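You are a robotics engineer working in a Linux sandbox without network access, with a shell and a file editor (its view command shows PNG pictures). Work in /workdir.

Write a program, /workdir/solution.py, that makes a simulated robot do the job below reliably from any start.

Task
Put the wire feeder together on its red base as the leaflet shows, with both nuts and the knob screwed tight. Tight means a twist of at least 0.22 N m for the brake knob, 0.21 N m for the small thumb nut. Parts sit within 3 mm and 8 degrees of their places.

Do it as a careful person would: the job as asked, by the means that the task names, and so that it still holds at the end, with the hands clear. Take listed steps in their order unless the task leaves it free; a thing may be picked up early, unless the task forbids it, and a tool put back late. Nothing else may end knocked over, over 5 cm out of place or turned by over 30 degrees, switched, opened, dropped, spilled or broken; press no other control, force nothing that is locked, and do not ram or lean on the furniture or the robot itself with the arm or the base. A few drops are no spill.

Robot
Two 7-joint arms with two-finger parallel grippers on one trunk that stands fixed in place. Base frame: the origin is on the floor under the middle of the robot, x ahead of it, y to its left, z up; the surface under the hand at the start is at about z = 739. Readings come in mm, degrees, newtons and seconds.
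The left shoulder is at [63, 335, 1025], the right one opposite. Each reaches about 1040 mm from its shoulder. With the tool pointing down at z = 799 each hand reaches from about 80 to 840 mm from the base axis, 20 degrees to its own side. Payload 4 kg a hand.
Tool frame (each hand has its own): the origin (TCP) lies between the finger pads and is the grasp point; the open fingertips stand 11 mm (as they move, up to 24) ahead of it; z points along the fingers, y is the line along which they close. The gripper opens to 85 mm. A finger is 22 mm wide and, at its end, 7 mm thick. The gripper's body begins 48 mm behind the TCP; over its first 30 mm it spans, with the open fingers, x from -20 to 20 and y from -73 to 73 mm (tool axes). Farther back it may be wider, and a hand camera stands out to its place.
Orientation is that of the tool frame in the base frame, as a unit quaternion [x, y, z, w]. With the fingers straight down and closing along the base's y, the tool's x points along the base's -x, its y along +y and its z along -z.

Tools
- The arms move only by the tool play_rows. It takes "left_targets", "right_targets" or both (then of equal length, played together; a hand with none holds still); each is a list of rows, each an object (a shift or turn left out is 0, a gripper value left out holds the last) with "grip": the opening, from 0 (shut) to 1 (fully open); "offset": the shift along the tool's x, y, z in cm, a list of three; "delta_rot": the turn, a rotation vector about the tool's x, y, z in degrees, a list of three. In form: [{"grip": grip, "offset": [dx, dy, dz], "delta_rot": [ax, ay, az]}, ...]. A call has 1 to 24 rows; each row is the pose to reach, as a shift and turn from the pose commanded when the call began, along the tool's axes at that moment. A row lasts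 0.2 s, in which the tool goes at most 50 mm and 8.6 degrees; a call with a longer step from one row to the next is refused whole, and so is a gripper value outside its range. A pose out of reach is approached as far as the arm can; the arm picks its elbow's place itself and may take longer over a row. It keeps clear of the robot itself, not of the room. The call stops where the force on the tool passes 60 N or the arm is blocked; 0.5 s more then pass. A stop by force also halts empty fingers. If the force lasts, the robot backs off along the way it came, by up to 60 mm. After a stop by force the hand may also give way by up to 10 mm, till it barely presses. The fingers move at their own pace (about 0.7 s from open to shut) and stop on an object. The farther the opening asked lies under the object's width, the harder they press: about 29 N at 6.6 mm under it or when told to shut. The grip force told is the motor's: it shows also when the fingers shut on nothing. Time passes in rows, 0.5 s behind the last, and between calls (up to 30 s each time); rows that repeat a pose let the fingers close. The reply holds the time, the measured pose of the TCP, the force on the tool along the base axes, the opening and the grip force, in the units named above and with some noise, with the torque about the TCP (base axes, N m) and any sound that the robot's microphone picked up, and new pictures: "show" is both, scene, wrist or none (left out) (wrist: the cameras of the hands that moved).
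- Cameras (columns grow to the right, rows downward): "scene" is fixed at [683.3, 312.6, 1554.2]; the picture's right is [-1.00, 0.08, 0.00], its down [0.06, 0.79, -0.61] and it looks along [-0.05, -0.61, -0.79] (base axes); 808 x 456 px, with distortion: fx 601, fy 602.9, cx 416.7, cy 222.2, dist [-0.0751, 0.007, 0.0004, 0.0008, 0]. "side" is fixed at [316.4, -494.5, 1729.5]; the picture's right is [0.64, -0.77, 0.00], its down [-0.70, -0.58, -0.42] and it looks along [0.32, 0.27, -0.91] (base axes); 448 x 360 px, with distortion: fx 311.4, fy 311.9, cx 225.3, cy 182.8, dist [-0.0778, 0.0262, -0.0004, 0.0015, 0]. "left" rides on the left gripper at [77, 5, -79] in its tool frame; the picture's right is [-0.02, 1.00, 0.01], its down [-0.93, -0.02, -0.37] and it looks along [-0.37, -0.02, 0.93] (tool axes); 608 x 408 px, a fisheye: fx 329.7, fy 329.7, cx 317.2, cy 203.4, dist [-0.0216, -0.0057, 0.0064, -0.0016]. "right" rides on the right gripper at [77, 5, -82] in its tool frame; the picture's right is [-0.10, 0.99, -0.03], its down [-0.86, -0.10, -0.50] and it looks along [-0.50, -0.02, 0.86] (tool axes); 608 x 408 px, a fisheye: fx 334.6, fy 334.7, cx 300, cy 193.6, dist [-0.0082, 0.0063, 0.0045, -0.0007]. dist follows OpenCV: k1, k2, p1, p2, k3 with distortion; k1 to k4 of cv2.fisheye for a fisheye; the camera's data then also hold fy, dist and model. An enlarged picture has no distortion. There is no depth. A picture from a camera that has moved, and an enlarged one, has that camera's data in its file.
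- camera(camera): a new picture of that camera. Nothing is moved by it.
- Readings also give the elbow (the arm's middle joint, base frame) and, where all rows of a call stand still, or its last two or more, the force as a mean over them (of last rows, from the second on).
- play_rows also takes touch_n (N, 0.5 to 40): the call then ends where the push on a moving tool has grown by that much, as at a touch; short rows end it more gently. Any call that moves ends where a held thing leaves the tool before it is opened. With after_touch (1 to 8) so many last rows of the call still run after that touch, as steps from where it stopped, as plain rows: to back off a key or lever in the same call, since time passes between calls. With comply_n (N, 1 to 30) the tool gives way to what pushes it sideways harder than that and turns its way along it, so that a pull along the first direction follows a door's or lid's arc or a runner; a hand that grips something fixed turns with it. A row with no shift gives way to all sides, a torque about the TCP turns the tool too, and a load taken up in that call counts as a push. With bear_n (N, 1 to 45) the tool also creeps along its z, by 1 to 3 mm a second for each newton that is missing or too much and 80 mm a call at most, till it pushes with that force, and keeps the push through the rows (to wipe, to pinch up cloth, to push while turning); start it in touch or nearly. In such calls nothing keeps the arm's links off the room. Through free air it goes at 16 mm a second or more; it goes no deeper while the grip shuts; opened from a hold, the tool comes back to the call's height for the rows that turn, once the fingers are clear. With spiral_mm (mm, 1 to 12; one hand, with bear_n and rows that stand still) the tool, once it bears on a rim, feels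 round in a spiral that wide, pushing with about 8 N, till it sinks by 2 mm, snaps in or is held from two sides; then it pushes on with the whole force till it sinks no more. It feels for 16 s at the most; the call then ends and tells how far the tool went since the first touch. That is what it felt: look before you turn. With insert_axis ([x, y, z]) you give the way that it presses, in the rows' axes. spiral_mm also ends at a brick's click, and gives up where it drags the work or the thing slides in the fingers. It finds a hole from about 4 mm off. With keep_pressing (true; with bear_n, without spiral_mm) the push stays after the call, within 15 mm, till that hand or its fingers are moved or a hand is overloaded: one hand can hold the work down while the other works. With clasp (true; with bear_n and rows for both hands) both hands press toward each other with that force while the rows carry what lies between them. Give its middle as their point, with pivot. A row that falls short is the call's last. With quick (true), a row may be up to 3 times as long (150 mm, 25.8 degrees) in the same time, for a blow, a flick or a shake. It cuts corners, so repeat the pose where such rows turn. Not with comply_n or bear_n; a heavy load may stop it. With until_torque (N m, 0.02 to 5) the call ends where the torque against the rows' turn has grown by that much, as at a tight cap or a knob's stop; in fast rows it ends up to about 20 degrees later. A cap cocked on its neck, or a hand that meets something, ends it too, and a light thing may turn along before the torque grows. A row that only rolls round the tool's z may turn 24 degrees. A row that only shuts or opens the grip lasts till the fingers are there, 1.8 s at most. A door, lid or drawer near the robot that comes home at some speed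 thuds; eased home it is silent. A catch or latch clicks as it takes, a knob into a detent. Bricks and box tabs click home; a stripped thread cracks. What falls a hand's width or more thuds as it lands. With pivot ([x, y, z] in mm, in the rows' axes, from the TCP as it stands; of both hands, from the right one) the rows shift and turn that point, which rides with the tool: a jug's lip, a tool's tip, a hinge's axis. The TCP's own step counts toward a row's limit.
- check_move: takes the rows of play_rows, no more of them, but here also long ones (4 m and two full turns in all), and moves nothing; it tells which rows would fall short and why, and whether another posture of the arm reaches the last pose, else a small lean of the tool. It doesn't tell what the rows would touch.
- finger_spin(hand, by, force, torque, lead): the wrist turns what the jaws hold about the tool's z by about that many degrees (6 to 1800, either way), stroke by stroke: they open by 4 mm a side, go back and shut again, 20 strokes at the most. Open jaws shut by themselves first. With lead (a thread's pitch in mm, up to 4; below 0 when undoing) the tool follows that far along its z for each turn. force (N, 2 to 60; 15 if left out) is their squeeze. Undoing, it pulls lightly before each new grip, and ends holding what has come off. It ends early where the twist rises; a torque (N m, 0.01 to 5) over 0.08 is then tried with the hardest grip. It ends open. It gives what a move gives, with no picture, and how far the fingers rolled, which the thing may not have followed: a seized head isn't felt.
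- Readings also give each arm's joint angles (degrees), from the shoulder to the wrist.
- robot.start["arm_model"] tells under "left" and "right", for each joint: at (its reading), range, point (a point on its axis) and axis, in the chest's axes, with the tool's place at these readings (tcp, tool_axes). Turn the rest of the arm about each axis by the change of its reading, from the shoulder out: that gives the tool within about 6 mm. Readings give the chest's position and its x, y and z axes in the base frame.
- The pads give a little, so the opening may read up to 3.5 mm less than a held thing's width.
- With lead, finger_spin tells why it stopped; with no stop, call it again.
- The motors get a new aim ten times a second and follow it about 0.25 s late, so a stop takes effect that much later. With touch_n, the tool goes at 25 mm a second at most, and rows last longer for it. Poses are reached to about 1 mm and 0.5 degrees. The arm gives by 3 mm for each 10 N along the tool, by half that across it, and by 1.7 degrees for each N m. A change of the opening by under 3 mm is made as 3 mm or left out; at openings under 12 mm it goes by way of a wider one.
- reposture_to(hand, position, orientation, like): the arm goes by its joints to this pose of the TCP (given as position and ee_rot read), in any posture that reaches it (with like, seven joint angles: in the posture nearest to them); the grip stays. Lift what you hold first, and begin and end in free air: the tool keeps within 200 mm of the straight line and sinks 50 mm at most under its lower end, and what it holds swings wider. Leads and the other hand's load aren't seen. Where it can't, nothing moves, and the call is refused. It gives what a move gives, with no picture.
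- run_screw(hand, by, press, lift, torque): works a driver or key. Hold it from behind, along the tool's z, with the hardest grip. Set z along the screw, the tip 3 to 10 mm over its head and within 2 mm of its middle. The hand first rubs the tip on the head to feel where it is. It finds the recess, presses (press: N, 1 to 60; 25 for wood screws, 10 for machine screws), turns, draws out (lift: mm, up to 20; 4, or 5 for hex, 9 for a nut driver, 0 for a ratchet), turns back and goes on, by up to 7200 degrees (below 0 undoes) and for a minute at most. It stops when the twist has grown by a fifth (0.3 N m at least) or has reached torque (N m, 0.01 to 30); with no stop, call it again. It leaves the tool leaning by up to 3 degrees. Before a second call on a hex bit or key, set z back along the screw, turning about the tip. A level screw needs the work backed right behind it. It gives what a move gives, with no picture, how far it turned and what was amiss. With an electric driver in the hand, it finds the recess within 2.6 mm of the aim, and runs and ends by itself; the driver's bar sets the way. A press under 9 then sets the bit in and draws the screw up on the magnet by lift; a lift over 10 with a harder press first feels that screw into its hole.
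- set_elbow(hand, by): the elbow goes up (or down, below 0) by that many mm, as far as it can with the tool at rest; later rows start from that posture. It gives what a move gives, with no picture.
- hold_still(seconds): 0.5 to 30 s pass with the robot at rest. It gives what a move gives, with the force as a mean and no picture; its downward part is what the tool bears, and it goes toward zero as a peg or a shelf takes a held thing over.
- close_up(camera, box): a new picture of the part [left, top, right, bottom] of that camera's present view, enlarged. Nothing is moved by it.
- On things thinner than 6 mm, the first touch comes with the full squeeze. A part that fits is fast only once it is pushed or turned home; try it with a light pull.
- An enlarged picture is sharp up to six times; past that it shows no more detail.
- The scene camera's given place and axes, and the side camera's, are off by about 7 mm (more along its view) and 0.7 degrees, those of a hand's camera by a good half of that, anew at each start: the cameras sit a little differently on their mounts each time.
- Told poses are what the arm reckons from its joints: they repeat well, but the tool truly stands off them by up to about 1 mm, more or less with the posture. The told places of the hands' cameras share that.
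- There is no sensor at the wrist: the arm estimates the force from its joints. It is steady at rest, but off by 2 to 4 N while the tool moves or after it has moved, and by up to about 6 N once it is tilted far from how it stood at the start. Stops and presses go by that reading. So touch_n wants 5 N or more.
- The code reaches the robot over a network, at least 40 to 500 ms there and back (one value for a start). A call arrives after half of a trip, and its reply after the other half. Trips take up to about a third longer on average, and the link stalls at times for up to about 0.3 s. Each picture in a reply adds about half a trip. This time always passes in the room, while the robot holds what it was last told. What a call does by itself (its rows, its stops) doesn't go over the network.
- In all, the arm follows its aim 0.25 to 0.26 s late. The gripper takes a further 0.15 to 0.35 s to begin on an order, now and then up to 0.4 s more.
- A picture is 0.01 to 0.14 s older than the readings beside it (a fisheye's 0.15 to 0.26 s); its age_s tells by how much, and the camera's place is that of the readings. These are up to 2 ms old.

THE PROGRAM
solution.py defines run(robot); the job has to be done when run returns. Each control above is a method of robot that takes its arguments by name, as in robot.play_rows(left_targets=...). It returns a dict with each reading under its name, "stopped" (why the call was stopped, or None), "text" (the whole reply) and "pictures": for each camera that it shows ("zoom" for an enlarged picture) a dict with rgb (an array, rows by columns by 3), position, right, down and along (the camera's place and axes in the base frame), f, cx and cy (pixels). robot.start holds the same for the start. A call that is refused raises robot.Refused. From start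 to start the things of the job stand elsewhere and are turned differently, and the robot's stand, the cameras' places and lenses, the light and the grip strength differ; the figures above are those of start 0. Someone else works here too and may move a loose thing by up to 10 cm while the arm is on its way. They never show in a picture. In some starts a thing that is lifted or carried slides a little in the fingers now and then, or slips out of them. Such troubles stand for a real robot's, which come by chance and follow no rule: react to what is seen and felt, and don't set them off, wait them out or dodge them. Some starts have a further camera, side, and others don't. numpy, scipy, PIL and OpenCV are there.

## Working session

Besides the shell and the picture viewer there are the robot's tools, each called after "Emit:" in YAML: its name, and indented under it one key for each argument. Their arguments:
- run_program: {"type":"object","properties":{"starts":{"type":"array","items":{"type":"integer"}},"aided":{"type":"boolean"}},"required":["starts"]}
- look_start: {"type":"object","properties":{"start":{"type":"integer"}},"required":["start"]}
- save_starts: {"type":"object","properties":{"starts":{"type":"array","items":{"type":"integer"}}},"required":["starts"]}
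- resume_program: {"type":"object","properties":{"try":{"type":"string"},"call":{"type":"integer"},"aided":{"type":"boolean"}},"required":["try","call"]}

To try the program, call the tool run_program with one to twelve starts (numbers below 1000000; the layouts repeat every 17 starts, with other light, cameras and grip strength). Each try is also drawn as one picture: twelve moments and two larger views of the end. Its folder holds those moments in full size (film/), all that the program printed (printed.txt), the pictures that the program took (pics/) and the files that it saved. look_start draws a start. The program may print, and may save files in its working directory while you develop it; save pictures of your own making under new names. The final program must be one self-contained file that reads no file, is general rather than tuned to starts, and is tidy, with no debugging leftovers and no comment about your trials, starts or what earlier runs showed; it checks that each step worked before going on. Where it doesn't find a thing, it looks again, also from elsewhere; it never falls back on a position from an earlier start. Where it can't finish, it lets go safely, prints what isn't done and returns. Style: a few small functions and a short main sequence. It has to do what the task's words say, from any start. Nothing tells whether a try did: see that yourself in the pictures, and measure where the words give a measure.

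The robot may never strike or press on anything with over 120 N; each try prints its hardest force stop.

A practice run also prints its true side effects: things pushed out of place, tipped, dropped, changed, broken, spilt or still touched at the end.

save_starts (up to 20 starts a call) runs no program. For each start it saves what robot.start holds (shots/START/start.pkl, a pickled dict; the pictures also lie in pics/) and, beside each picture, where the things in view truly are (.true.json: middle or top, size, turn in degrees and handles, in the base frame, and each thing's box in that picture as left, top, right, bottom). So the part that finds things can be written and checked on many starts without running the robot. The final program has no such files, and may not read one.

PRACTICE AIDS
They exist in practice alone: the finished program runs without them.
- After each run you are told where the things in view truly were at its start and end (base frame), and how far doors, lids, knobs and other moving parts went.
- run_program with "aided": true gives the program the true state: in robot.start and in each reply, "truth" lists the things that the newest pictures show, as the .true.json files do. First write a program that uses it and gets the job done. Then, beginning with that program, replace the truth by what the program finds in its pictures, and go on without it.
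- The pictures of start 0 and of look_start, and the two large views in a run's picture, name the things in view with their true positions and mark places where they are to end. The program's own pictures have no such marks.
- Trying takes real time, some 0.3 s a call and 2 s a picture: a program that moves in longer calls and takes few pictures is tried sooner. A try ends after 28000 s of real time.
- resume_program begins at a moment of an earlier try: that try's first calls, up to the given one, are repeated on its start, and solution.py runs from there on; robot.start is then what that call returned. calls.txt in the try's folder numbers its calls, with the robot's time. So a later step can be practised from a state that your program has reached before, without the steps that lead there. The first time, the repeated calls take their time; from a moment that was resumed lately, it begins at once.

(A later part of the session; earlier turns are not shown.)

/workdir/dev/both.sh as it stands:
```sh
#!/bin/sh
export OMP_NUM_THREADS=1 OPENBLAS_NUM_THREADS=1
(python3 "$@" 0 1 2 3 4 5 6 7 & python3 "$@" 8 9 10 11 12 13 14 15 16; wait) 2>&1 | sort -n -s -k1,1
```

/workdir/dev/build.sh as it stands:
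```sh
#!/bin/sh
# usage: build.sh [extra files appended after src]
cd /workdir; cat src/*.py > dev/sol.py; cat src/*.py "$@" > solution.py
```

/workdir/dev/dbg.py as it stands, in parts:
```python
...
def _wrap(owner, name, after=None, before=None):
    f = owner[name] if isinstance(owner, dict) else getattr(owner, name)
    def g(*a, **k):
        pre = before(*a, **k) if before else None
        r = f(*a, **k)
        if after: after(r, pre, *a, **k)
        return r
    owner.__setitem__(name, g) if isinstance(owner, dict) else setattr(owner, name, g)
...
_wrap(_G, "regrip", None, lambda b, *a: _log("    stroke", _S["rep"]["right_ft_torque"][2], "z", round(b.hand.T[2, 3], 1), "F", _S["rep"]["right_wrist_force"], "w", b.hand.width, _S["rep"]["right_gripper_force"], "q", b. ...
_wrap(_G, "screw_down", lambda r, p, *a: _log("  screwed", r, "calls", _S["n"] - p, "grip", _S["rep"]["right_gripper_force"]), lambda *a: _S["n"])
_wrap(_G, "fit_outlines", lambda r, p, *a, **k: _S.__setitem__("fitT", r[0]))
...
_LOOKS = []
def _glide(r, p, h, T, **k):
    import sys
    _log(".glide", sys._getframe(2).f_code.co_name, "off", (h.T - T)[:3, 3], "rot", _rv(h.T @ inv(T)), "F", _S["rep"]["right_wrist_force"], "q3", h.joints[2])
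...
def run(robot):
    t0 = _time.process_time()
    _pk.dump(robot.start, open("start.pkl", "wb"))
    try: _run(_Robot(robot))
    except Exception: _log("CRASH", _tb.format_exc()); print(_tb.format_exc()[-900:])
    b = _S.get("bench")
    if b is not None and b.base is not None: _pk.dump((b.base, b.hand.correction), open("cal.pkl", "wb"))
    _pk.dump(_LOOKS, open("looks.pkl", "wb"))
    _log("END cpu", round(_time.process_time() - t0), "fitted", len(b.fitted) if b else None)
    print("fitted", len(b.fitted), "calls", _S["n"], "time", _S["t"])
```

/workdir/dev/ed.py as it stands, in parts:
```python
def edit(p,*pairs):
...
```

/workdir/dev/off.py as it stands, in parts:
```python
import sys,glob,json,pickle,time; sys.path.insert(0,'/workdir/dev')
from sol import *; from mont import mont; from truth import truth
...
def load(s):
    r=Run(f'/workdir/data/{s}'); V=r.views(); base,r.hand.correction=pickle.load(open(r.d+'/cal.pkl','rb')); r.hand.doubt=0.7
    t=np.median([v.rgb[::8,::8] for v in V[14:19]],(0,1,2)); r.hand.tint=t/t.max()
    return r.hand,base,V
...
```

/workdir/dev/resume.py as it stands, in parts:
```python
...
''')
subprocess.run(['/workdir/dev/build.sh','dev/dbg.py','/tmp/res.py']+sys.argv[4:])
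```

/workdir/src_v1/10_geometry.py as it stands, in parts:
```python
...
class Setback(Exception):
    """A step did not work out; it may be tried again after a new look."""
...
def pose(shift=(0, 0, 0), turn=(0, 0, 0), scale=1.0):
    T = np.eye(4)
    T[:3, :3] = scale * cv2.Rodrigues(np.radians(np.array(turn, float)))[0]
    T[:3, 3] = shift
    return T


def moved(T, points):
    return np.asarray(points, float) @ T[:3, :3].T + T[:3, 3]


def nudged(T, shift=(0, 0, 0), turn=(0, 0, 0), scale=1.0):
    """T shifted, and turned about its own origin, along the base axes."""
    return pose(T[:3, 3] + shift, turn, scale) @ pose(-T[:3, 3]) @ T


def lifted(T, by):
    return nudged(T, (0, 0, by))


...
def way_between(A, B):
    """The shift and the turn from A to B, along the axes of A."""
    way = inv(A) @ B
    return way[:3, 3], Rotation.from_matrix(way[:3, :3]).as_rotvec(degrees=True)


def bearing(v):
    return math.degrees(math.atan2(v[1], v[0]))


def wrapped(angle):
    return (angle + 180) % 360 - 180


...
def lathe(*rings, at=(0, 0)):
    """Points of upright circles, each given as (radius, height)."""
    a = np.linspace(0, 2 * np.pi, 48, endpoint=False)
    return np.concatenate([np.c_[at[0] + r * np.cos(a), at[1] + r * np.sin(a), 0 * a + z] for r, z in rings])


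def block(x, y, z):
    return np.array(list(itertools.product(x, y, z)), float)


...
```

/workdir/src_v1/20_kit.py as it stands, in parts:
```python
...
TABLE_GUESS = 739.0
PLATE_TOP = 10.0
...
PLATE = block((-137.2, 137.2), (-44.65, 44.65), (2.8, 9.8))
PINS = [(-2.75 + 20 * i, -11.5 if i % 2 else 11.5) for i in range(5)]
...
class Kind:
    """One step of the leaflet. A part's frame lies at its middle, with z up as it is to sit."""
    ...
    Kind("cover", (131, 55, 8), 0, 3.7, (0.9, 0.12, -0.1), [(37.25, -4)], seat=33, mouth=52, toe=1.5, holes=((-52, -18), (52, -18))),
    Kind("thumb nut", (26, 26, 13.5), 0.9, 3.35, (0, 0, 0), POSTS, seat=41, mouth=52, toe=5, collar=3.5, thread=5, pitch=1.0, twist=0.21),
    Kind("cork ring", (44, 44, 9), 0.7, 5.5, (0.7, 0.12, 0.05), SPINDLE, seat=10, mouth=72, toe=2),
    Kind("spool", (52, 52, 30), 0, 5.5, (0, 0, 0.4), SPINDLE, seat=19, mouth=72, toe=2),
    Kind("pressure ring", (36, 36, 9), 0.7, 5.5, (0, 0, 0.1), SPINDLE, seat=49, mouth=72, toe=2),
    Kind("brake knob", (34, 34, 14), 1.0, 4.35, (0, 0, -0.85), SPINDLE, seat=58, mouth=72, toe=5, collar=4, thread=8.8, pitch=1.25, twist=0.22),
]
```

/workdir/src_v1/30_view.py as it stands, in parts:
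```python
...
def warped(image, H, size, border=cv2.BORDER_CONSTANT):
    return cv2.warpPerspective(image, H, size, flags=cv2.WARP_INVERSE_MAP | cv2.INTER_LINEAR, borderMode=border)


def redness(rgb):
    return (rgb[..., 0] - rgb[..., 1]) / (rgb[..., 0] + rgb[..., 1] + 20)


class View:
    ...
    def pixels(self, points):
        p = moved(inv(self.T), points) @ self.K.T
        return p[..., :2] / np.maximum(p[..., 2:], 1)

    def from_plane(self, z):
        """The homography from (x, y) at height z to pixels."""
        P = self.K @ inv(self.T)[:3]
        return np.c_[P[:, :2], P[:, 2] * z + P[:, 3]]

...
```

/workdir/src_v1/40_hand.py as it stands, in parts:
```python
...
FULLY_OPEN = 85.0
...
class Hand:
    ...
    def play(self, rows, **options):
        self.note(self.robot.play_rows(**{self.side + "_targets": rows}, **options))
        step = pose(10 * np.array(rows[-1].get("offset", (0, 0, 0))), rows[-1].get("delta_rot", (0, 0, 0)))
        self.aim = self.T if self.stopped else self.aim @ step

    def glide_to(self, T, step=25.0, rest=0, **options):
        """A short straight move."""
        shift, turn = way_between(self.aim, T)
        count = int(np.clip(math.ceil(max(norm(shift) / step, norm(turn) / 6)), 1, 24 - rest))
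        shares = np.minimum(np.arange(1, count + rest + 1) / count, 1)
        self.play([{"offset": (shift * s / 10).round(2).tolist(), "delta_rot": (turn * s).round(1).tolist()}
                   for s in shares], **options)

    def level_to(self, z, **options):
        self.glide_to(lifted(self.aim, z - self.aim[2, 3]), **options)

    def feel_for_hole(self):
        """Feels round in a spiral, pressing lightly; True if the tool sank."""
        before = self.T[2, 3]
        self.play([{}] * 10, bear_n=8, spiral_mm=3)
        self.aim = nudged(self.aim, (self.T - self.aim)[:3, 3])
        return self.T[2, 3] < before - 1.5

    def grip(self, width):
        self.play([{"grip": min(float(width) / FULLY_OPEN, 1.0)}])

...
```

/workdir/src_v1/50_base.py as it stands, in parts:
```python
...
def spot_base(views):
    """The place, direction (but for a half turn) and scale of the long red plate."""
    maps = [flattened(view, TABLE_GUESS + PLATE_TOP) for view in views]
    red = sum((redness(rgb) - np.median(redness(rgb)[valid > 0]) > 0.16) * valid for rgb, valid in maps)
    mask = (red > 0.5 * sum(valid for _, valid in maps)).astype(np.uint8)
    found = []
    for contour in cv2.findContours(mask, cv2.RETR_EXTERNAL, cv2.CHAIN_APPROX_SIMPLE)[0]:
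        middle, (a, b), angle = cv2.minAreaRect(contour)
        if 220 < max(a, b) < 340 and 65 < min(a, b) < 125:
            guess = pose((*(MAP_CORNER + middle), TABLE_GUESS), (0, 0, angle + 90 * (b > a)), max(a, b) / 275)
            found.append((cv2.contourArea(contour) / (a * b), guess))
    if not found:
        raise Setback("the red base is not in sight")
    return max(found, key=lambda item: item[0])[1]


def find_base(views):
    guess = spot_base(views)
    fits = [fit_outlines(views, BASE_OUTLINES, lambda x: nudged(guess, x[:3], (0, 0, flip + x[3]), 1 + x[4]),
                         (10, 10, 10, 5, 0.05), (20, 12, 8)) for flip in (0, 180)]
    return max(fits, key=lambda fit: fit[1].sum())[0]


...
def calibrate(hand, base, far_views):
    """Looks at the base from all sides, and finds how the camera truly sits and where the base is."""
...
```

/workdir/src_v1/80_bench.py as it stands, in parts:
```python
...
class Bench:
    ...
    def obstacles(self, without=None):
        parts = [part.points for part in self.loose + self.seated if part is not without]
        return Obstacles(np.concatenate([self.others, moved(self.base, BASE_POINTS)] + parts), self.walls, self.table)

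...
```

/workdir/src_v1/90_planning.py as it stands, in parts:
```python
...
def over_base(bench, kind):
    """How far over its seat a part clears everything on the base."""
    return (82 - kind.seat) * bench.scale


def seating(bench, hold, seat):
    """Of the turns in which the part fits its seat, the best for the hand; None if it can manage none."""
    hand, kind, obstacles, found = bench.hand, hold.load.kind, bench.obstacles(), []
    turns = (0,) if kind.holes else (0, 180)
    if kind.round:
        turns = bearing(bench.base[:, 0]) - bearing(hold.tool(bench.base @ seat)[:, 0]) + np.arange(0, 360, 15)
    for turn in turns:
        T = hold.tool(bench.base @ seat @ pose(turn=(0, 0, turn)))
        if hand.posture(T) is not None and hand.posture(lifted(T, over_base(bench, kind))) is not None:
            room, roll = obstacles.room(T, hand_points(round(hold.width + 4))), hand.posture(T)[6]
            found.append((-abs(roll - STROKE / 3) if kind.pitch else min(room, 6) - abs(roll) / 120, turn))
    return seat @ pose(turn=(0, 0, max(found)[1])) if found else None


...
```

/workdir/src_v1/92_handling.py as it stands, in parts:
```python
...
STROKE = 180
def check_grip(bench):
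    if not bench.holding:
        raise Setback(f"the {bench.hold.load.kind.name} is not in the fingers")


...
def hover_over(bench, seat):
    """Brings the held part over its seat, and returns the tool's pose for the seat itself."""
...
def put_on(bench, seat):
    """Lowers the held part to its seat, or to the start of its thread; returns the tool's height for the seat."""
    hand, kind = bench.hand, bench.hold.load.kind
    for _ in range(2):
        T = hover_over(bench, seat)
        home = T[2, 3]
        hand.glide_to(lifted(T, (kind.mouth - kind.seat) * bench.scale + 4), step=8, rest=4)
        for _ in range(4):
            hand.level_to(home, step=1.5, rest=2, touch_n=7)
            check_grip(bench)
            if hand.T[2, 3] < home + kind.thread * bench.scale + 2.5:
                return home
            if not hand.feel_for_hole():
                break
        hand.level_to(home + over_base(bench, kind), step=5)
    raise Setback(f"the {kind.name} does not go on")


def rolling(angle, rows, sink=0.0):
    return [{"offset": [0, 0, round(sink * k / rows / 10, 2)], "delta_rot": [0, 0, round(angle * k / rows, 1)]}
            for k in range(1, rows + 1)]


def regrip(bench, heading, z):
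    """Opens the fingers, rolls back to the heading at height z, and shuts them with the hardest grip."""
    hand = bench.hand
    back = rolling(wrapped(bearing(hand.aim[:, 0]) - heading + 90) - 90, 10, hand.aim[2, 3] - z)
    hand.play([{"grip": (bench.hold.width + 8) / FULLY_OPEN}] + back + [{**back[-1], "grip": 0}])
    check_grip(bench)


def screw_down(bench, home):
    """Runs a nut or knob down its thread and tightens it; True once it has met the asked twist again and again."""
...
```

```bash
cd /workdir && cat > /tmp/e1.py <<'EOF'
import sys; sys.path.insert(0,'/workdir/dev')
from ed import edit
edit('src/20_kit.py',
 (('PINS = ','BASE_POINTS'),'''PINS = [(-2.7 + 20 * i, -11.5 if i % 2 else 11.5) for i in range(5)]
POSTS = [(-14.7, -22.0), (89.3, -22.0)]
SOCKETS = [(-46.7, 0.0), (121.3, 0.0)]
SPINDLE = [(-94.65, 0.0)]
SOCKET_WALLS = [block((x - 9.3, x + 9.3), (-12.3, 12.3), (9.8, 19.8)) for x, _ in SOCKETS]
TIPS = [lathe((radius, z), at=at) for places, radius, z in
        ((POSTS, 6.05, 33.35), (PINS, 2.1, 32.35), (POSTS, 2, 53.4), (SPINDLE, 3, 72.6)) for at in places]
BASE_OUTLINES = [(PLATE, 1)] + [(solid, -1) for solid in SOCKET_WALLS] + [(solid, 0) for solid in TIPS]
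'),
 ('(POSTS, 3, 52), (SPINDLE, 5, 72)','(POSTS, 3, 53), (SPINDLE, 5, 72)'),
 ('''    thread: float = 0.0  # how far over its seat the thread takes it
''','''    ride: float = 2.5    # how far over its seat it may stop when lowered
    turns: int = 0       # how often it is then turned round
'''),
 (('    Kind("cover"',']\n\n'),'''    Kind("cover", (131, 55, 8), 0, 3.7, (0.9, 0.12, -0.1), [(37.3, -4)], seat=33, mouth=53.4, toe=1.5, holes=((-52, -18), (52, -18))),
    Kind("thumb nut", (26, 26, 13.5), 0.9, 3.35, (0, 0, 0), POSTS, seat=41, mouth=53.4, toe=5, collar=3.5, ride=8.7, turns=8, pitch=1.0, twist=0.21),
    Kind("cork ring", (44, 44, 9), 0.7, 5.5, (0.7, 0.12, 0.05), SPINDLE, seat=10, mouth=72.6, toe=2),
    Kind("spool", (52, 52, 30), 0, 5.5, (0, 0, 0.4), SPINDLE, seat=19, mouth=72.6, toe=2),
    Kind("pressure ring", (36, 36, 9), 0.7, 5.5, (0, 0, 0.1), SPINDLE, seat=49, mouth=72.6, toe=2, ride=6, turns=1),
    Kind("brake knob", (34, 34, 14), 1.0, 4.35, (0, 0, -0.85), SPINDLE, seat=58, mouth=72.6, toe=5, collar=4, ride=11, turns=9, pitch=1.25, twist=0.22),
'''))
edit('src/30_view.py',
 ('''            if len(points):
                uv = view.pixels(moved(T, points))
                found''','''            uv = view.pixels(moved(T, points))
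            if len(uv) and np.ptp(uv, axis=0).max() > reach:
                found'''))
edit('src/50_base.py',
 (('MAP_CORNER, MAP','def scan_table'),'''MAP = pose((200, -860, TABLE_GUESS), scale=3)
MAP_SIZE = 340, 470


def flattened(view, z):
    """The picture laid onto the level z as a map, and where that map is valid."""
    H = view.from_plane(z) @ MAP[np.ix_((0, 1, 3), (0, 1, 3))]
    return warped(view.rgb, H, MAP_SIZE), warped(view.clear, H, MAP_SIZE)


'''),
 (('def spot_base','def find_base('),'''def spot_base(views):
    """The place, direction (but for a half turn) and rough scale of the long red plate."""
    maps = [flattened(view, TABLE_GUESS + PLATE_TOP) for view in views]
    votes = sum((redness(rgb) - np.median(redness(rgb)[valid > 0]) > 0.16) * valid for rgb, valid in maps)
    red = (votes > 0.5 * sum(valid for _, valid in maps)).astype(np.float32)
    cells, found = np.stack(np.meshgrid(range(-60, 61), range(-60, 61), 0), -1)[:, :, 0] @ MAP[:3, :3], []
    for turn, scale in itertools.product(range(0, 180, 2), (0.93, 0.98, 1.03, 1.08)):
        T = pose(turn=(0, 0, turn), scale=scale)
        outside = (abs(moved(inv(T), cells)) - PLATE[-1])[..., :2].max(-1)
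        plate, rim = outside < 0, abs(outside - 10) < 10
        _, score, _, cell = cv2.minMaxLoc(cv2.filter2D(red, -1, plate / plate.sum() - rim / rim.sum()))
        found.append((score, nudged(T, moved(MAP, (*cell, 0)))))
    score, T = max(found, key=lambda item: item[0])
    if score < 0.35:
        raise Setback("the red base is not in sight")
    return T


'''))
edit('src/40_hand.py',
 (('    def glide_to','    def level_to'),'''    def glide_to(self, T, step=25.0, rest=0, **options):
        """A straight move by `step` mm a row, with `rest` rows of standstill at its end."""
        shift, turn = way_between(self.aim, T)
        count = max(math.ceil(max(norm(shift) / step, norm(turn) / 6)), 1)
        shares = np.minimum(np.arange(1, count + rest + 1) / count, 1)
        self.play([{"offset": (shift * s / 10).round(2).tolist(), "delta_rot": (turn * s).round(1).tolist()}
                   for s in shares[:24]], **options)
        if len(shares) > 24 and not self.stopped:
            self.glide_to(T, step, rest, **options)

'''),
 ('spiral_mm=3','spiral_mm=2'))
edit('src/80_bench.py',
 ('''    def obstacles(self''','''    def correct_level(self, error):
        """Takes in that a seat was felt this much higher than the pictures told."""
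        by = 0.35 * np.clip(error, -1.2, 1.2)
        self.base, self.table = lifted(self.base, by), self.table + by
        for part in self.loose:
            part.T = lifted(part.T, by)

    def obstacles(self'''))
edit('src/92_handling.py',
 ('STROKE = 180','STROKE = 120'),
 (('def put_on','def rolling'),'''def put_on(bench, seat):
    """Lowers the held part to its seat, or to the start of its thread; returns the tool's height for the seat."""
    hand, kind = bench.hand, bench.hold.load.kind
    for _ in range(2):
        T = hover_over(bench, seat)
        home = T[2, 3]
        hand.glide_to(lifted(T, (kind.mouth - kind.seat) * bench.scale + 4), step=8, rest=4)
        for _ in range(8):
            before = hand.T[2, 3]
            hand.level_to(home - 1.2, step=1.2, rest=2, touch_n=7)
            check_grip(bench)
            if hand.T[2, 3] < home + kind.ride * bench.scale:
                return home
            if hand.T[2, 3] > before - 1 and not hand.feel_for_hole():
                break
        hand.level_to(home + over_base(bench, kind), step=5)
    raise Setback(f"the {kind.name} does not go on")


'''),
 (('def regrip','def sits'),'''def regrip(bench, heading, z):
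    """Opens the fingers, rolls back to the heading at height z, and shuts them with the hardest grip."""
    hand = bench.hand
    back = rolling(wrapped(bearing(hand.aim[:, 0]) - heading), 7, hand.aim[2, 3] - z)
    hand.play([{"grip": (bench.hold.width + 8) / FULLY_OPEN}] + back + [{**back[-1], "grip": 0}])
    check_grip(bench)


def run_down(bench, home):
    """Turns the held part stroke by stroke, and follows it down its thread."""
    hand, kind = bench.hand, bench.hold.load.kind
    heading, z = bearing(hand.aim[:, 0]), hand.T[2, 3] if kind.pitch else home
    for _ in range(kind.turns * 360 // STROKE):
        z = max(z - kind.pitch * STROKE / 360, home)
        hand.play(rolling(STROKE, 6, hand.aim[2, 3] - z))
        regrip(bench, heading, z)


def tighten(bench, home):
    """True once the nut or knob has stood the asked twist again and again."""
    hand, heading, firm = bench.hand, bearing(bench.hand.aim[:, 0]), 0
    for _ in range(24):
        hand.play(rolling(STROKE, 20), until_torque=bench.hold.load.kind.twist)
        firm += hand.stopped is not None
        if firm == 5:
            return True
        regrip(bench, heading, home)
    return False


'''),
 ('part.T[2, 3] + 4.5','part.T[2, 3] + 3'),
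 ('''    tight = not kind.pitch or screw_down(bench, home)
''','''    if kind.turns:
        run_down(bench, home)
    else:
        bench.correct_level(bench.hand.T[2, 3] - home)
    tight = not kind.twist or tighten(bench, home)
'''))
edit('src/90_planning.py',('-abs(roll - STROKE / 3) if kind.pitch','-abs(roll - STROKE / 2) if kind.turns'))
edit('dev/dbg.py',('_wrap(_G, "screw_down"','_wrap(_G, "tighten"'))
EOF
python3 /tmp/e1.py && dev/build.sh dev/dbg.py && cat > /tmp/t1.py <<'EOF'
import sys; sys.path.insert(0,'/workdir/dev')
from off import *
cv2.setNumThreads(1)
for s in map(int,sys.argv[1:]):
    hand,base,V=load(s); C=hand.correction; hand.correction=np.eye(4); t=time.time()
    g=spot_base(V[:14]); t1=time.time()-t; b=find_base(V[:14])
    hand.swing_to=lambda T:0; it=iter(V[14:19]); hand.look=lambda *a:next(it)
    sups=[]; fo=sol.fit_outlines; sol.fit_outlines=lambda *a:(lambda r:(sups.append(r[1]),r)[1])(fo(*a)); c=calibrate(hand,b,V[:14]); sol.fit_outlines=fo
    f=lambda T:np.r_[(T-base)[:3,3],wrapped(bearing(T[:,0])-bearing(base[:,0])),100*(norm(T[:3,0])-norm(base[:3,0]))].round(1)
    print(s,f'{t1:.1f}s',f(g),f(b),f(c),sups[0].mean().round(2),flush=True)
EOF
dev/both.sh /tmp/t1.py
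```

```text
025_start25 128 thumb nut ['0.16*0.84 [ 675. -412.] u1', '0.21*0.98 [ 680. -415.] u0']
025_start25 147 thumb nut ['0.16*0.87 [ 676. -414.] u1', '0.23*0.99 [ 681. -416.] u0']
025_start26 172 thumb nut ['0.22*0.47 [ 509. -400.] u1', '0.27*0.98 [ 509. -405.] u0', '0.19*0.47 [ 509. -400.] u-1']
025_start26 187 thumb nut ['0.16*0.77 [ 507. -399.] u1', '0.26*1.00 [ 509. -404.] u0']
025_start28 43 brass bush ['0.34*1.00 [577.  73.] u1', '0.27*1.00 [579.  73.] u0']
025_start28 143 roller ['0.26*0.72 [ 514. -354.] u1', '0.34*0.83 [ 519. -354.] u0']
025_start26 86 roller ['0.27*1.00 [ 517. -403.] u1', '0.31*1.00 [ 513. -403.] u0']
025_start25 84 wire guide ['0.20*0.99 [ 451. -500.] u1', '0.53*0.99 [ 460. -521.] u0', '0.29*0.12 [ 456. -501.] u0']
025_start25 128 thumb nut ['0.16*0.84 [ 675. -412.] u1', '0.21*0.98 [ 680. -415.] u0']
025_start25 147 thumb nut ['0.16*0.87 [ 676. -414.] u1', '0.23*0.99 [ 681. -416.] u0']
025_start26 172 thumb nut ['0.22*0.47 [ 509. -400.] u1', '0.27*0.98 [ 509. -405.] u0', '0.19*0.47 [ 509. -400.] u-1']
025_start26 187 thumb nut ['0.16*0.77 [ 507. -399.] u1', '0.26*1.00 [ 509. -404.] u0']
025_start28 43 brass bush ['0.34*1.00 [577.  73.] u1', '0.27*1.00 [579.  73.] u0']
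025_start28 143 roller ['0.26*0.72 [ 514. -354.] u1', '0.34*0.83 [ 519. -354.] u0']
025_start26 86 roller ['0.27*1.00 [ 517. -403.] u1', '0.31*1.00 [ 513. -403.] u0']
025_start25 84 wire guide ['0.20*0.99 [ 451. -500.] u1', '0.53*0.99 [ 460. -521.] u0', '0.29*0.12 [ 456. -501.] u0']  File "/tmp/e1.py", line 144
    '''))
    ^
SyntaxError: unterminated triple-quoted string literal (detected at line 146)
```

```bash
cd /workdir && python3 - <<'EOF'
s=open('/tmp/e1.py').read()
s=s.replace("for solid in TIPS]\n'),","for solid in TIPS]\n'''),")
open('/tmp/e1.py','w').write(s)
EOF
cat > dev/t_base.py <<'EOF'
import sys; sys.path.insert(0,'/workdir/dev')
from off import *
cv2.setNumThreads(1)
for s in map(int,sys.argv[1:]):
    hand,base,V=load(s); C=hand.correction; hand.correction=np.eye(4); t=time.time()
    g=spot_base(V[:14]); t1=time.time()-t; b=find_base(V[:14])
    hand.swing_to=lambda T:0; it=iter(V[14:19]); hand.look=lambda *a:next(it)
    sups=[]; fo=sol.fit_outlines; sol.fit_outlines=lambda *a:(lambda r:(sups.append(r[1]),r)[1])(fo(*a)); c=calibrate(hand,b,V[:14]); sol.fit_outlines=fo
    f=lambda T:np.r_[(T-base)[:3,3],wrapped(bearing(T[:,0])-bearing(base[:,0])),100*(norm(T[:3,0])-norm(base[:3,0]))].round(1)
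    print(s,f'{t1:.1f}s',f(g),f(b),f(c),sups[0].mean().round(2),flush=True)
EOF
python3 /tmp/e1.py && dev/build.sh dev/dbg.py && dev/both.sh dev/t_base.py
```

```text
0 1.9s [   0.4   -0.6   -0.2 -179.7    2.3] [ 3.7 -1.3 -4.4  0.1  0.7] [ 0.  -0.  -0.2 -0.   0. ] 0.91
1 1.9s [  5.6  -7.7 -10.4   0.7   2.2] [-0.1  1.3 14.1  0.2 -0.9] [ 0.  -0.1 -0.1  0.   0. ] 0.89
2 1.8s [ -5.4   4.    2.4 179.5   0.6] [  5.3  -2.2 -15.3   0.2   1.2] [ 0.1 -0.  -0.  -0.  -0. ] 0.88
3 1.9s [  0.3   3.7   5.7 179.7  -0.2] [ 3.8  1.2 -5.   0.2  0.8] [-0.   0.   0.   0.  -0.1] 0.87
4 2.0s [  -1.7   10.2    0.8 -178.5    1.5] [ 1.3  5.  -4.   0.7  0.2] [ 0.1 -0.  -0.1 -0.  -0. ] 0.89
5 1.8s [   5.8   -0.4    5.9 -178.9    1.4] [ 7.5 -2.  -1.8  0.2  1.3] [ 0.  0. -0. -0.  0.] 0.92
6 1.8s [-1.5 -4.1 -9.2  0.7 -0.1] [-1.   0.9 12.1  0.1 -0.8] [ 0.1 -0.   0.   0.   0. ] 0.9
7 1.8s [ -1.2   5.1  -1.4 180.    0.1] [-3.6  5.8  9.6  0.5 -1. ] [ 0.  -0.1 -0.2 -0.   0.1] 0.9
8 1.9s [ -2.1  -1.    3.1 179.7   3.1] [ 2.2  0.3 -4.8  0.3  0.3] [-0.   0.   0.2  0.   0. ] 0.9
9 1.9s [  -6.9   -1.4    6.3 -179.6   -1.5] [-9.1 -1.2 12.9 -0.6 -1.8] [ 0.1 -0.  -0.2 -0.   0. ] 0.9
10 1.9s [ 0.4  1.2  4.3 -0.3  0.6] [  7.6  -5.2 -17.5   0.1   2.2] [ 0.  -0.  -0.   0.  -0.1] 0.9
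11 2.1s [  0.9   0.5   7.4 179.   -0. ] [ 5.2 -2.4 -1.8  0.   1. ] [ 0.1 -0.  -0.1  0.  -0.1] 0.87
12 2.0s [ -5.3  -6.7  -5.9 179.1   2.9] [-3.3 -3.6 -4.1 -0.3 -0.1] [ 0.  -0.  -0.1 -0.  -0. ] 0.88
13 1.8s [   0.2    0.3    6.  -179.5    1.2] [-1.4  5.2 13.3  0.1 -1.1] [ 0.1  0.  -0.2 -0.  -0.1] 0.9
14 1.8s [ -1.9   3.6   1.6 179.8  -0.8] [-2.2  2.7  6.   0.  -0.8] [ 0.  -0.  -0.2 -0.   0. ] 0.91
15 1.8s [   0.2    1.6   -4.7 -179.3   -0.7] [  3.9  -3.6 -12.1   0.1   1. ] [ 0.1  0.   0.   0.  -0. ] 0.9
16 1.9s [  5.3  -1.7  -5.9 179.4   2.9] [ 5.5 -1.9 -1.4 -0.   0.5] [ 0.  -0.  -0.2 -0.   0. ] 0.91
```

Emit:
run_program:
  starts: [35,41]

```text
start 35: the program ran to its end; ended at 181 s after 77 calls; force stops 0; side effects: wf bush is still touched; picture: runs/030_start35/film.png
truly, at the start (base frame, mm): feeder base middle [543.0, -265.0, 784.0], turned -1.0 degrees; cork brake ring middle [383.0, -464.0, 754.0], turned 164.0 degrees; feed spool middle [786.0, -72.0, 764.0], turned 67.0 degrees; wide pressure ring middle [555.0, -475.0, 754.0], turned -59.0 degrees; brass bush middle [713.0, -129.0, 755.0], turned 84.0 degrees; grooved roller middle [887.0, -39.0, 756.0], turned -159.0 degrees; brass bush middle [696.0, -47.0, 755.0], turned 140.0 degrees; grooved roller middle [745.0, -508.0, 756.0], turned 101.0 degrees; brass bush middle [743.0, -284.0, 755.0], turned -139.0 degrees; grooved roller middle [650.0, -158.0, 756.0], turned 150.0 degrees; brass bush middle [778.0, -419.0, 755.0], turned -104.0 degrees; grooved roller middle [461.0, -366.0, 756.0], turned 76.0 degrees; brass bush middle [659.0, -481.0, 755.0], turned 135.0 degrees; grooved roller middle [649.0, -385.0, 756.0], turned 63.0 degrees; wire guide middle [750.0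, -203.0, 766.0], turned 146.0 degrees; wire guide middle [983.0, -30.0, 766.0], turned -153.0 degrees
truly, at the end (base frame, mm): feeder base middle [543.0, -265.0, 784.0], turned -1.0 degrees; cork brake ring middle [383.0, -464.0, 754.0], turned 164.0 degrees; feed spool middle [786.0, -72.0, 764.0], turned 67.0 degrees; wide pressure ring middle [555.0, -475.0, 754.0], turned -59.0 degrees; brass bush middle [713.0, -129.0, 755.0], turned 84.0 degrees; grooved roller middle [887.0, -39.0, 756.0], turned -159.0 degrees; brass bush middle [696.0, -47.0, 755.0], turned 140.0 degrees; grooved roller middle [745.0, -508.0, 756.0], turned 101.0 degrees; brass bush middle [743.0, -284.0, 755.0], turned -139.0 degrees; grooved roller middle [650.0, -158.0, 756.0], turned 150.0 degrees; brass bush middle [778.0, -419.0, 755.0], turned -104.0 degrees; grooved roller middle [461.0, -366.0, 756.0], turned 76.0 degrees; brass bush middle [541.0, -253.0, 764.0], turned 178.0 degrees; grooved roller middle [649.0, -385.0, 756.0], turned 63.0 degrees; wire guide middle [750.0, -203.0, 766.0], turned 146.0 degrees; wire guide middle [983.0, -30.0, 766.0], turned -153.0 degrees
*k)
  File "solution.py", line 1272, in g
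    r = f(*a, **k)
  File "solution.py", line 1170, in fit_part
    home = put_on(bench, seat)
  File "solution.py", line 1272, in g
    r = f(*a, **k)
  File "solution.py", line 1109, in put_on
    hand.level_to(home - 1.2, step=1.2, rest=2, touch_n=7)
    ~~~~~~~~~~~~~^^^^^^^^^^^^^^^^^^^^^^^^^^^^^^^^^^^^^^^^^
  File "solution.py", line 444, in level_to
    self.glide_to(lifted(self.aim, z - self.aim[2, 3]), **options)
    ~~~~~~~~~~~~~^^^^^^^^^^^^^^^^^^^^^^^^^^^^^^^^^^^^^^^^^^^^^^^^^
  File "solution.py", line 1272, in g
    r = f(*a, **k)
  File "solution.py", line 441, in glide_to
    self.glide_to(T, step, rest, **options)
    ~~~~~~~~~~~~~^^^^^^^^^^^^^^^^^^^^^^^^^^
  File "solution.py", line 1273, in g
    if after: after(r, pre, *a, **k)
              ~~~~~^^^^^^^^^^^^^^^^^
TypeError: _glide() takes 4 positional arguments but 6 were given

fitted 0 calls 77 time 180.7

start 41: the program ran to its end; ended at 156 s after 78 calls; force stops 0; side effects: wf bush is still touched; picture: runs/030_start41/film.png
truly, at the start (base frame, mm): feeder base middle [665.0, -55.0, 778.0], turned -72.0 degrees; cork brake ring middle [647.0, -253.0, 746.0], turned -174.0 degrees; feed spool middle [569.0, -107.0, 756.0], turned 140.0 degrees; wide pressure ring middle [640.0, 262.0, 746.0], turned -8.0 degrees; brass bush middle [437.0, 45.0, 746.0], turned -177.0 degrees; grooved roller middle [526.0, 212.0, 747.0], turned 59.0 degrees; brass bush middle [484.0, -168.0, 746.0], turned -48.0 degrees; grooved roller middle [518.0, -257.0, 747.0], turned 88.0 degrees; brass bush middle [589.0, -279.0, 746.0], turned 131.0 degrees; grooved roller middle [465.0, -128.0, 747.0], turned -173.0 degrees; brass bush middle [734.0, -207.0, 746.0], turned -73.0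 degrees; grooved roller middle [893.0, -354.0, 747.0], turned -17.0 degrees; brass bush middle [764.0, -98.0, 746.0], turned -29.0 degrees; grooved roller middle [738.0, 240.0, 747.0], turned -143.0 degrees; wire guide middle [689.0, 208.0, 758.0], turned -120.0 degrees; wire guide middle [551.0, -10.0, 758.0], turned -121.0 degrees
truly, at the end (base frame, mm): feeder base middle [665.0, -55.0, 778.0], turned -72.0 degrees; cork brake ring middle [647.0, -253.0, 746.0], turned -174.0 degrees; feed spool middle [569.0, -107.0, 756.0], turned 140.0 degrees; wide pressure ring middle [640.0, 262.0, 746.0], turned -8.0 degrees; brass bush middle [437.0, 45.0, 746.0], turned -177.0 degrees; grooved roller middle [526.0, 212.0, 747.0], turned 59.0 degrees; brass bush middle [676.0, -49.0, 756.0], turned 9.0 degrees; grooved roller middle [518.0, -257.0, 747.0], turned 88.0 degrees; brass bush middle [589.0, -279.0, 746.0], turned 131.0 degrees; grooved roller middle [465.0, -128.0, 747.0], turned -173.0 degrees; brass bush middle [734.0, -207.0, 746.0], turned -73.0 degrees; grooved roller middle [893.0, -354.0, 747.0], turned -17.0 degrees; brass bush middle [764.0, -98.0, 746.0], turned -29.0 degrees; grooved roller middle [738.0, 240.0, 747.0], turned -143.0 degrees; wire guide middle [689.0, 208.0, 758.0], turned -120.0 degrees; wire guide middle [551.0, -10.0, 758.0], turned -121.0 degrees
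*k)
  File "solution.py", line 1272, in g
    r = f(*a, **k)
  File "solution.py", line 1170, in fit_part
    home = put_on(bench, seat)
  File "solution.py", line 1272, in g
    r = f(*a, **k)
  File "solution.py", line 1109, in put_on
    hand.level_to(home - 1.2, step=1.2, rest=2, touch_n=7)
    ~~~~~~~~~~~~~^^^^^^^^^^^^^^^^^^^^^^^^^^^^^^^^^^^^^^^^^
  File "solution.py", line 444, in level_to
    self.glide_to(lifted(self.aim, z - self.aim[2, 3]), **options)
    ~~~~~~~~~~~~~^^^^^^^^^^^^^^^^^^^^^^^^^^^^^^^^^^^^^^^^^^^^^^^^^
  File "solution.py", line 1272, in g
    r = f(*a, **k)
  File "solution.py", line 441, in glide_to
    self.glide_to(T, step, rest, **options)
    ~~~~~~~~~~~~~^^^^^^^^^^^^^^^^^^^^^^^^^^
  File "solution.py", line 1273, in g
    if after: after(r, pre, *a, **k)
              ~~~~~^^^^^^^^^^^^^^^^^
TypeError: _glide() takes 4 positional arguments but 6 were given

fitted 0 calls 78 time 155.9
```

```bash
cd /workdir && sed -i 's/def _glide(r, p, h, T, \*\*k)/def _glide(r, p, h, T, *a, **k)/; s/format_exc()\[-900:\]/format_exc()[-300:]/' dev/dbg.py && dev/build.sh dev/dbg.py
```

```text
(no output)
```

Emit:
run_program:
  starts: [35,41]

```text
start 35: the program ran to its end; ended at 1714 s after 754 calls; force stops 0; side effects: none; picture: runs/031_start35/film.png
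truly, at the start (base frame, mm): feeder base middle [543.0, -265.0, 784.0], turned -1.0 degrees; cork brake ring middle [383.0, -464.0, 754.0], turned 164.0 degrees; feed spool middle [786.0, -72.0, 764.0], turned 67.0 degrees; wide pressure ring middle [555.0, -475.0, 754.0], turned -59.0 degrees; brass bush middle [713.0, -129.0, 755.0], turned 84.0 degrees; grooved roller middle [887.0, -39.0, 756.0], turned -159.0 degrees; brass bush middle [696.0, -47.0, 755.0], turned 140.0 degrees; grooved roller middle [745.0, -508.0, 756.0], turned 101.0 degrees; brass bush middle [743.0, -284.0, 755.0], turned -139.0 degrees; grooved roller middle [650.0, -158.0, 756.0], turned 150.0 degrees; brass bush middle [778.0, -419.0, 755.0], turned -104.0 degrees; grooved roller middle [461.0, -366.0, 756.0], turned 76.0 degrees; brass bush middle [659.0, -481.0, 755.0], turned 135.0 degrees; grooved roller middle [649.0, -385.0, 756.0], turned 63.0 degrees; wire guide middle [750.0, -203.0, 766.0], turned 146.0 degrees; wire guide middle [983.0, -30.0, 766.0], turned -153.0 degrees
truly, at the end (base frame, mm): feeder base middle [542.0, -262.0, 784.0], turned -1.0 degrees; cork brake ring middle [451.0, -260.0, 764.0], turned -175.0 degrees; feed spool middle [452.0, -260.0, 782.0], turned 63.0 degrees; wide pressure ring middle [452.0, -261.0, 801.0], turned 29.0 degrees; brass bush middle [559.0, -274.0, 764.0], turned 65.0 degrees; grooved roller middle [616.0, -253.0, 775.0], turned -120.0 degrees; brass bush middle [597.0, -275.0, 764.0], turned 114.0 degrees; grooved roller middle [597.0, -274.0, 775.0], turned 99.0 degrees; grooved roller middle [578.0, -252.0, 775.0], turned 147.0 degrees; grooved roller middle [540.0, -252.0, 775.0], turned 20.0 degrees; brass bush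 middle [540.0, -251.0, 764.0], turned 177.0 degrees; grooved roller middle [559.0, -274.0, 775.0], turned 52.0 degrees; wire guide middle [498.0, -261.0, 776.0], turned 178.0 degrees; wire guide middle [658.0, -265.0, 776.0], turned 179.0 degrees; roller cover middle [578.0, -267.0, 785.0], turned -1.0 degrees; brake knob middle [452.0, -260.0, 812.0], turned 130.0 degrees
The feeder is put together and tight.
fitted 19 calls 754 time 1713.4

start 41: the program ran to its end; ended at 1615 s after 808 calls; force stops 0; side effects: none; picture: runs/031_start41/film.png
truly, at the start (base frame, mm): feeder base middle [665.0, -55.0, 778.0], turned -72.0 degrees; cork brake ring middle [647.0, -253.0, 746.0], turned -174.0 degrees; feed spool middle [569.0, -107.0, 756.0], turned 140.0 degrees; wide pressure ring middle [640.0, 262.0, 746.0], turned -8.0 degrees; brass bush middle [437.0, 45.0, 746.0], turned -177.0 degrees; grooved roller middle [526.0, 212.0, 747.0], turned 59.0 degrees; brass bush middle [484.0, -168.0, 746.0], turned -48.0 degrees; grooved roller middle [518.0, -257.0, 747.0], turned 88.0 degrees; brass bush middle [589.0, -279.0, 746.0], turned 131.0 degrees; grooved roller middle [465.0, -128.0, 747.0], turned -173.0 degrees; brass bush middle [734.0, -207.0, 746.0], turned -73.0 degrees; grooved roller middle [893.0, -354.0, 747.0], turned -17.0 degrees; brass bush middle [764.0, -98.0, 746.0], turned -29.0 degrees; grooved roller middle [738.0, 240.0, 747.0], turned -143.0 degrees; wire guide middle [689.0, 208.0, 758.0], turned -120.0 degrees; wire guide middle [551.0, -10.0, 758.0], turned -121.0 degrees
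truly, at the end (base frame, mm): feeder base middle [665.0, -55.0, 778.0], turned -72.0 degrees; cork brake ring middle [634.0, 38.0, 756.0], turned -163.0 degrees; feed spool middle [635.0, 38.0, 776.0], turned 178.0 degrees; wide pressure ring middle [634.0, 38.0, 796.0], turned 37.0 degrees; brass bush middle [688.0, -88.0, 756.0], turned 156.0 degrees; grooved roller middle [688.0, -88.0, 768.0], turned -47.0 degrees; brass bush middle [675.0, -49.0, 756.0], turned 9.0 degrees; grooved roller middle [659.0, -75.0, 768.0], turned 179.0 degrees; brass bush middle [659.0, -75.0, 756.0], turned -157.0 degrees; grooved roller middle [675.0, -49.0, 768.0], turned 178.0 degrees; brass bush middle [672.0, -115.0, 756.0], turned 45.0 degrees; grooved roller middle [672.0, -115.0, 768.0], turned 93.0 degrees; grooved roller middle [701.0, -127.0, 768.0], turned 164.0 degrees; wire guide middle [703.0, -173.0, 769.0], turned 108.0 degrees; wire guide middle [649.0, -9.0, 769.0], turned -72.0 degrees; roller cover middle [673.0, -92.0, 779.0], turned -72.0 degrees
Setback: the roller is not in the fingers.
The feeder is put together and tight.
fitted 19 calls 808 time 1615.2
```

```bash
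cd /workdir && python3 dev/lg.py '031*'; grep -h "put_on: over\|height" runs/031*/log.txt | awk '{printf "%s ", ($3=="height"? "h"$4 : $6)}'; echo; grep -A60 "THUMB NUT" runs/031_start35/log.txt | grep -v glide | head -48 | cut -c1-150
```

```text
== 031_start35
  GUIDE c328 z76 take tilt 48.0 open 16.5 q [20. 85. 0. 19. 14. 29. -18.]
  NUT c453 z89 screwed True calls 9 grip 44.0
  NUT c544 z95 screwed True calls 9 grip 43.7
  KNOB c680 z118 load d [-0. 0.24 -1.73] [-0. -0. 0.] sup [0.99 0.99] w -0.7 None
  KNOB c701 z118 ELBOW near wall 100 [313.9, -478.1, 1326.0] [-28.6, 45.0, -59.8, 111.9, 49.6, 53.6, 17.3]
  KNOB c746 z118 screwed True calls 9 grip 43.8
  KNOB c754 z120 END cpu 60 fitted 19
== 031_start41
  BUSH c144 z36 put_on: over seat 1.0
  ROLLER c215 z50 SETBACK the roller is not in the fingers [0.53] [0.53]
  COVER c434 z98 ELBOW near wall 77 [371.0, -385.2, 1301.9] [-8.9, 48.9, -11.1, 102.5, -56.5, -10.8, 57.7]
  COVER c435 z98 ELBOW near wall 66 [379.3, -395.2, 1292.0] [-10.5, 50.8, -13.6, 102.4, -54.0, -13.2, 56.3]
  COVER c461 z101 put_on: over seat 1.02
  NUT c539 z106 screwed True calls 9 grip 44.1
  NUT c619 z111 screwed True calls 9 grip 43.9
  KNOB c800 z132 screwed True calls 9 grip 43.7
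  KNOB c808 z134 END cpu 83 fitted 19
0.14 h-0.54 -0.43 h-0.97 0.78 h-0.18 0.22 h-0.84 0.52 h0.17 -0.05 h-0.26 -0.13 h-0.85 -0.71 h-0.15 -0.17 h-0.13 0.84 h0.64 0.16 h-0.15 0.33 h0.33 0.64 h-0.74 7.37 h0.11 6.3 h1.13 0.04 h1.04 -0.15 h0.5 -0.16 h1.21 5.83 h0.28 0.11 h-0.45 0.3 h-0.61 0.75 h-0.32 1.0 h-0.6 -0.99 h-1.03 -0.18 h-0.13 -0.35 h-0.56 -0.76 h-0.6 -0.04 h-0.1 0.89 h-0.25 0.0 h0.17 0.1 h0.51 1.02 h0.27 5.98 h-0.11 6.16 h1.3 0.1 h0.05 0.11 h-0.44 -0.24 h-0.2 8.16 h0.14 
c381 z86 THUMB NUT (-14.7, -22.0)
c385 z87 inspect [604.48 -172.48] moved [-0.52 -0.48] up 1 sup [0.89 0.69] True
c385 z87 take tilt 0.0 open 14.0 q [16. 51. 0. 79. 0. 50. -0.]
c392 z88 base d [0.81 0.15] -0.02 sup [0.83 0.58 0.83 0.5 0.5 0.5 0.5 0.5 0.5 0.5 0.5 0.5 0.86] True
c394 z89 load d [-0. 0.25 -0.31] [0. 0. 0.] sup [1. 0.88] w -0.5 None
c396 z89 stop: play_rows stopped in row 12 (right hand): the force on the tool changed by as much as was asked; the commanded pose now lies on the row
c396 z89 put_on: over seat 7.37
c397 z89 stroke 0.02 z 824.7 F [-1.3, -5.7, -2.5] w 24.4 43.7 q [47.3 61.9 79.6 101.1 -63.7 75.6 -13.2]
c399 z89 stroke -0.13 z 824.4 F [0.8, -3.7, 0.1] w 24.8 43.7 q [45.6 56.8 72.5 101.3 -58.7 69. -16.6]
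c401 z89 stroke 0.03 z 824.0 F [-0.1, -2.8, -1.1] w 24.4 44.4 q [42.9 51.9 64.4 101. -52.7 62.9 -21.2]
c403 z89 stroke 0.06 z 823.7 F [-0.1, -3.8, 0.2] w 24.8 43.7 q [39.3 47.8 56.4 100.9 -46.8 58. -25.9]
c405 z89 stroke -0.09 z 823.6 F [-0.2, -2.4, 0.6] w 24.8 43.8 q [35.3 44.5 48.5 100.8 -40.8 53.8 -30.8]
c407 z89 stroke -0.1 z 822.7 F [0.2, -1.4, -0.7] w 24.4 43.9 q [30.5 41.6 39.5 100.7 -33.7 49.9 -36.6]
c409 z89 stroke -0.1 z 822.7 F [1.1, -0.6, 0.2] w 24.8 44.0 q [25.2 39.5 30.7 100.5 -26.6 47.1 -42.7]
c411 z89 stroke -0.05 z 822.6 F [0.8, -1.0, -0.3] w 24.8 43.7 q [31.5 42.1 41.2 100.7 -34.9 50.5 -35.6]
c413 z89 stroke -0.03 z 821.3 F [3.3, -2.9, -0.2] w 24.4 43.8 q [26.3 40. 32.2 100.5 -27.4 47.4 -42.5]
c415 z89 stroke 0.03 z 821.0 F [-0.5, -1.4, 0.2] w 24.8 43.8 q [30. 41.6 38.9 100.8 -33.6 49.6 -36.4]
c417 z89 stroke -0.07 z 820.4 F [1.8, -2.3, 0.3] w 24.8 43.9 q [25.3 39.8 31. 100.5 -26.9 47.1 -42.6]
c419 z89 stroke -0.05 z 820.6 F [0.1, -1.9, -0.8] w 24.4 43.5 q [33.2 43.3 44.3 100.9 -37.8 51.5 -33.4]
c421 z89 stroke 0.01 z 820.7 F [0.4, 0.6, 0.7] w 24.8 43.8 q [28.2 40.7 35.6 100.8 -30.7 48.2 -39.3]
c423 z89 stroke 0.09 z 819.9 F [-0.9, -3.5, -0.3] w 24.8 44.0 q [33.1 43.3 44.1 100.9 -37.7 51.5 -33.4]
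c425 z89 stroke 0.04 z 819.6 F [1.4, -1.3, 0.4] w 24.4 44.1 q [28.1 40.8 35.5 100.8 -30.7 48.1 -39.2]
c427 z89 stroke 0.11 z 819.4 F [1.5, -3.7, 0.9] w 24.8 44.3 q [34.7 44.5 47.1 100.9 -40. 52.8 -31.5]
c429 z89 stroke -0.01 z 819.3 F [-2.8, -1.7, -0.1] w 24.8 43.9 q [29.8 41.8 38.6 100.8 -33.5 49.4 -37.]
c431 z89 stroke 0.03 z 818.5 F [-0.3, -2.5, -0.8] w 24.4 44.1 q [24.9 39.9 30.3 100.6 -26.6 46.6 -43.2]
c433 z89 stroke -0.03 z 818.6 F [-1.6, -2.7, -0.6] w 24.8 44.0 q [33.8 43.9 45.3 101. -38.9 51.8 -32.3]
c435 z89 stroke -0.06 z 818.6 F [-2.7, -1.8, -1.3] w 24.8 43.5 q [28.7 41.4 36.9 100.8 -32.5 48.7 -37.9]
c437 z89 stroke 0.01 z 817.5 F [-0.2, -2.1, -0.3] w 24.4 44.2 q [35.5 45.2 48.8 101.2 -41.9 53.3 -29.5]
c439 z89 stroke 0.24 z 817.4 F [-2.2, -1.2, -0.8] w 24.8 43.9 q [31. 42.4 40.3 101. -34.9 49.6 -35.5]
c441 z89 stroke 0.19 z 818.1 F [-0.3, -0.9, -0.6] w 24.4 43.7 q [35.4 45.2 48.6 101. -41.8 53.5 -29.5]
c443 z89 stroke 0.16 z 817.5 F [-2.0, -2.4, 0.6] w 24.4 43.2 q [31. 42.4 40.2 100.9 -34.7 49.6 -35.8]
c445 z89 stop: play_rows stopped in row 2 (right hand): the torque grew by the amount asked; the commanded pose is now the measured one [528.1 -284. 8
c445 z89 stroke -0.38 z 817.8 F [1.7, -0.7, -0.8] w 24.8 43.6 q [-16. 43. -33.9 98.7 30.7 47.9 25.3]
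c447 z89 stop: play_rows stopped in row 2 (right hand): the torque grew by the amount asked; the commanded pose is now the measured one [528.2 -283.9 
c447 z89 stroke -0.38 z 817.9 F [1.8, 0.0, 0.0] w 24.8 43.7 q [-16. 43. -33.9 98.7 30.6 47.9 25.9]
c449 z89 stop: play_rows stopped in row 4 (right hand): the torque grew by the amount asked; the commanded pose is now the measured one [528.3 -283.9 
c449 z89 stroke 0.0 z 817.8 F [0.2, -0.4, 0.4] w 24.4 43.9 q [-14.5 42.3 -31.4 98.7 28.4 47.2 19.4]
c451 z89 stop: play_rows stopped in row 2 (right hand): the torque grew by the amount asked; the commanded pose is now the measured one [528.6 -283.8 
c451 z89 stroke -0.07 z 817.2 F [1.8, -0.2, -1.0] w 24.4 43.7 q [-15.4 42.8 -33. 98.7 30. 47.6 25.5]
c453 z89 stop: play_rows stopped in row 3 (right hand): the torque grew by the amount asked; the commanded pose is now the measured one [528.6 -284. 8
c453 z89 screwed True calls 9 grip 44.0
c457 z90 base d [-0.93 0.86] -0.22 sup [0.96 0.25 0.83 0.5 0.5 0.5 0.5 0.5 0.5 0.5 0.5 0.5 0.54] True
c459 z91 height 0.11 sup [0.6 0.68] True
c459 z91 THUMB NUT (89.3, -22.0)
c463 z92 inspect [842. -180.43] moved [0. -0.43] up 1 sup [0.88 0.71] True
c463 z92 take tilt 20.0 open 14.0 q [11. 68. 0. 43. 0. 49. -0.]
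c467 z92 set_down [720.46 -170. 756.43] 1
c476 z93 inspect [719.89 -170.08] moved [-0.57 -0.08] up 1 sup [0.89 0.73] True
```

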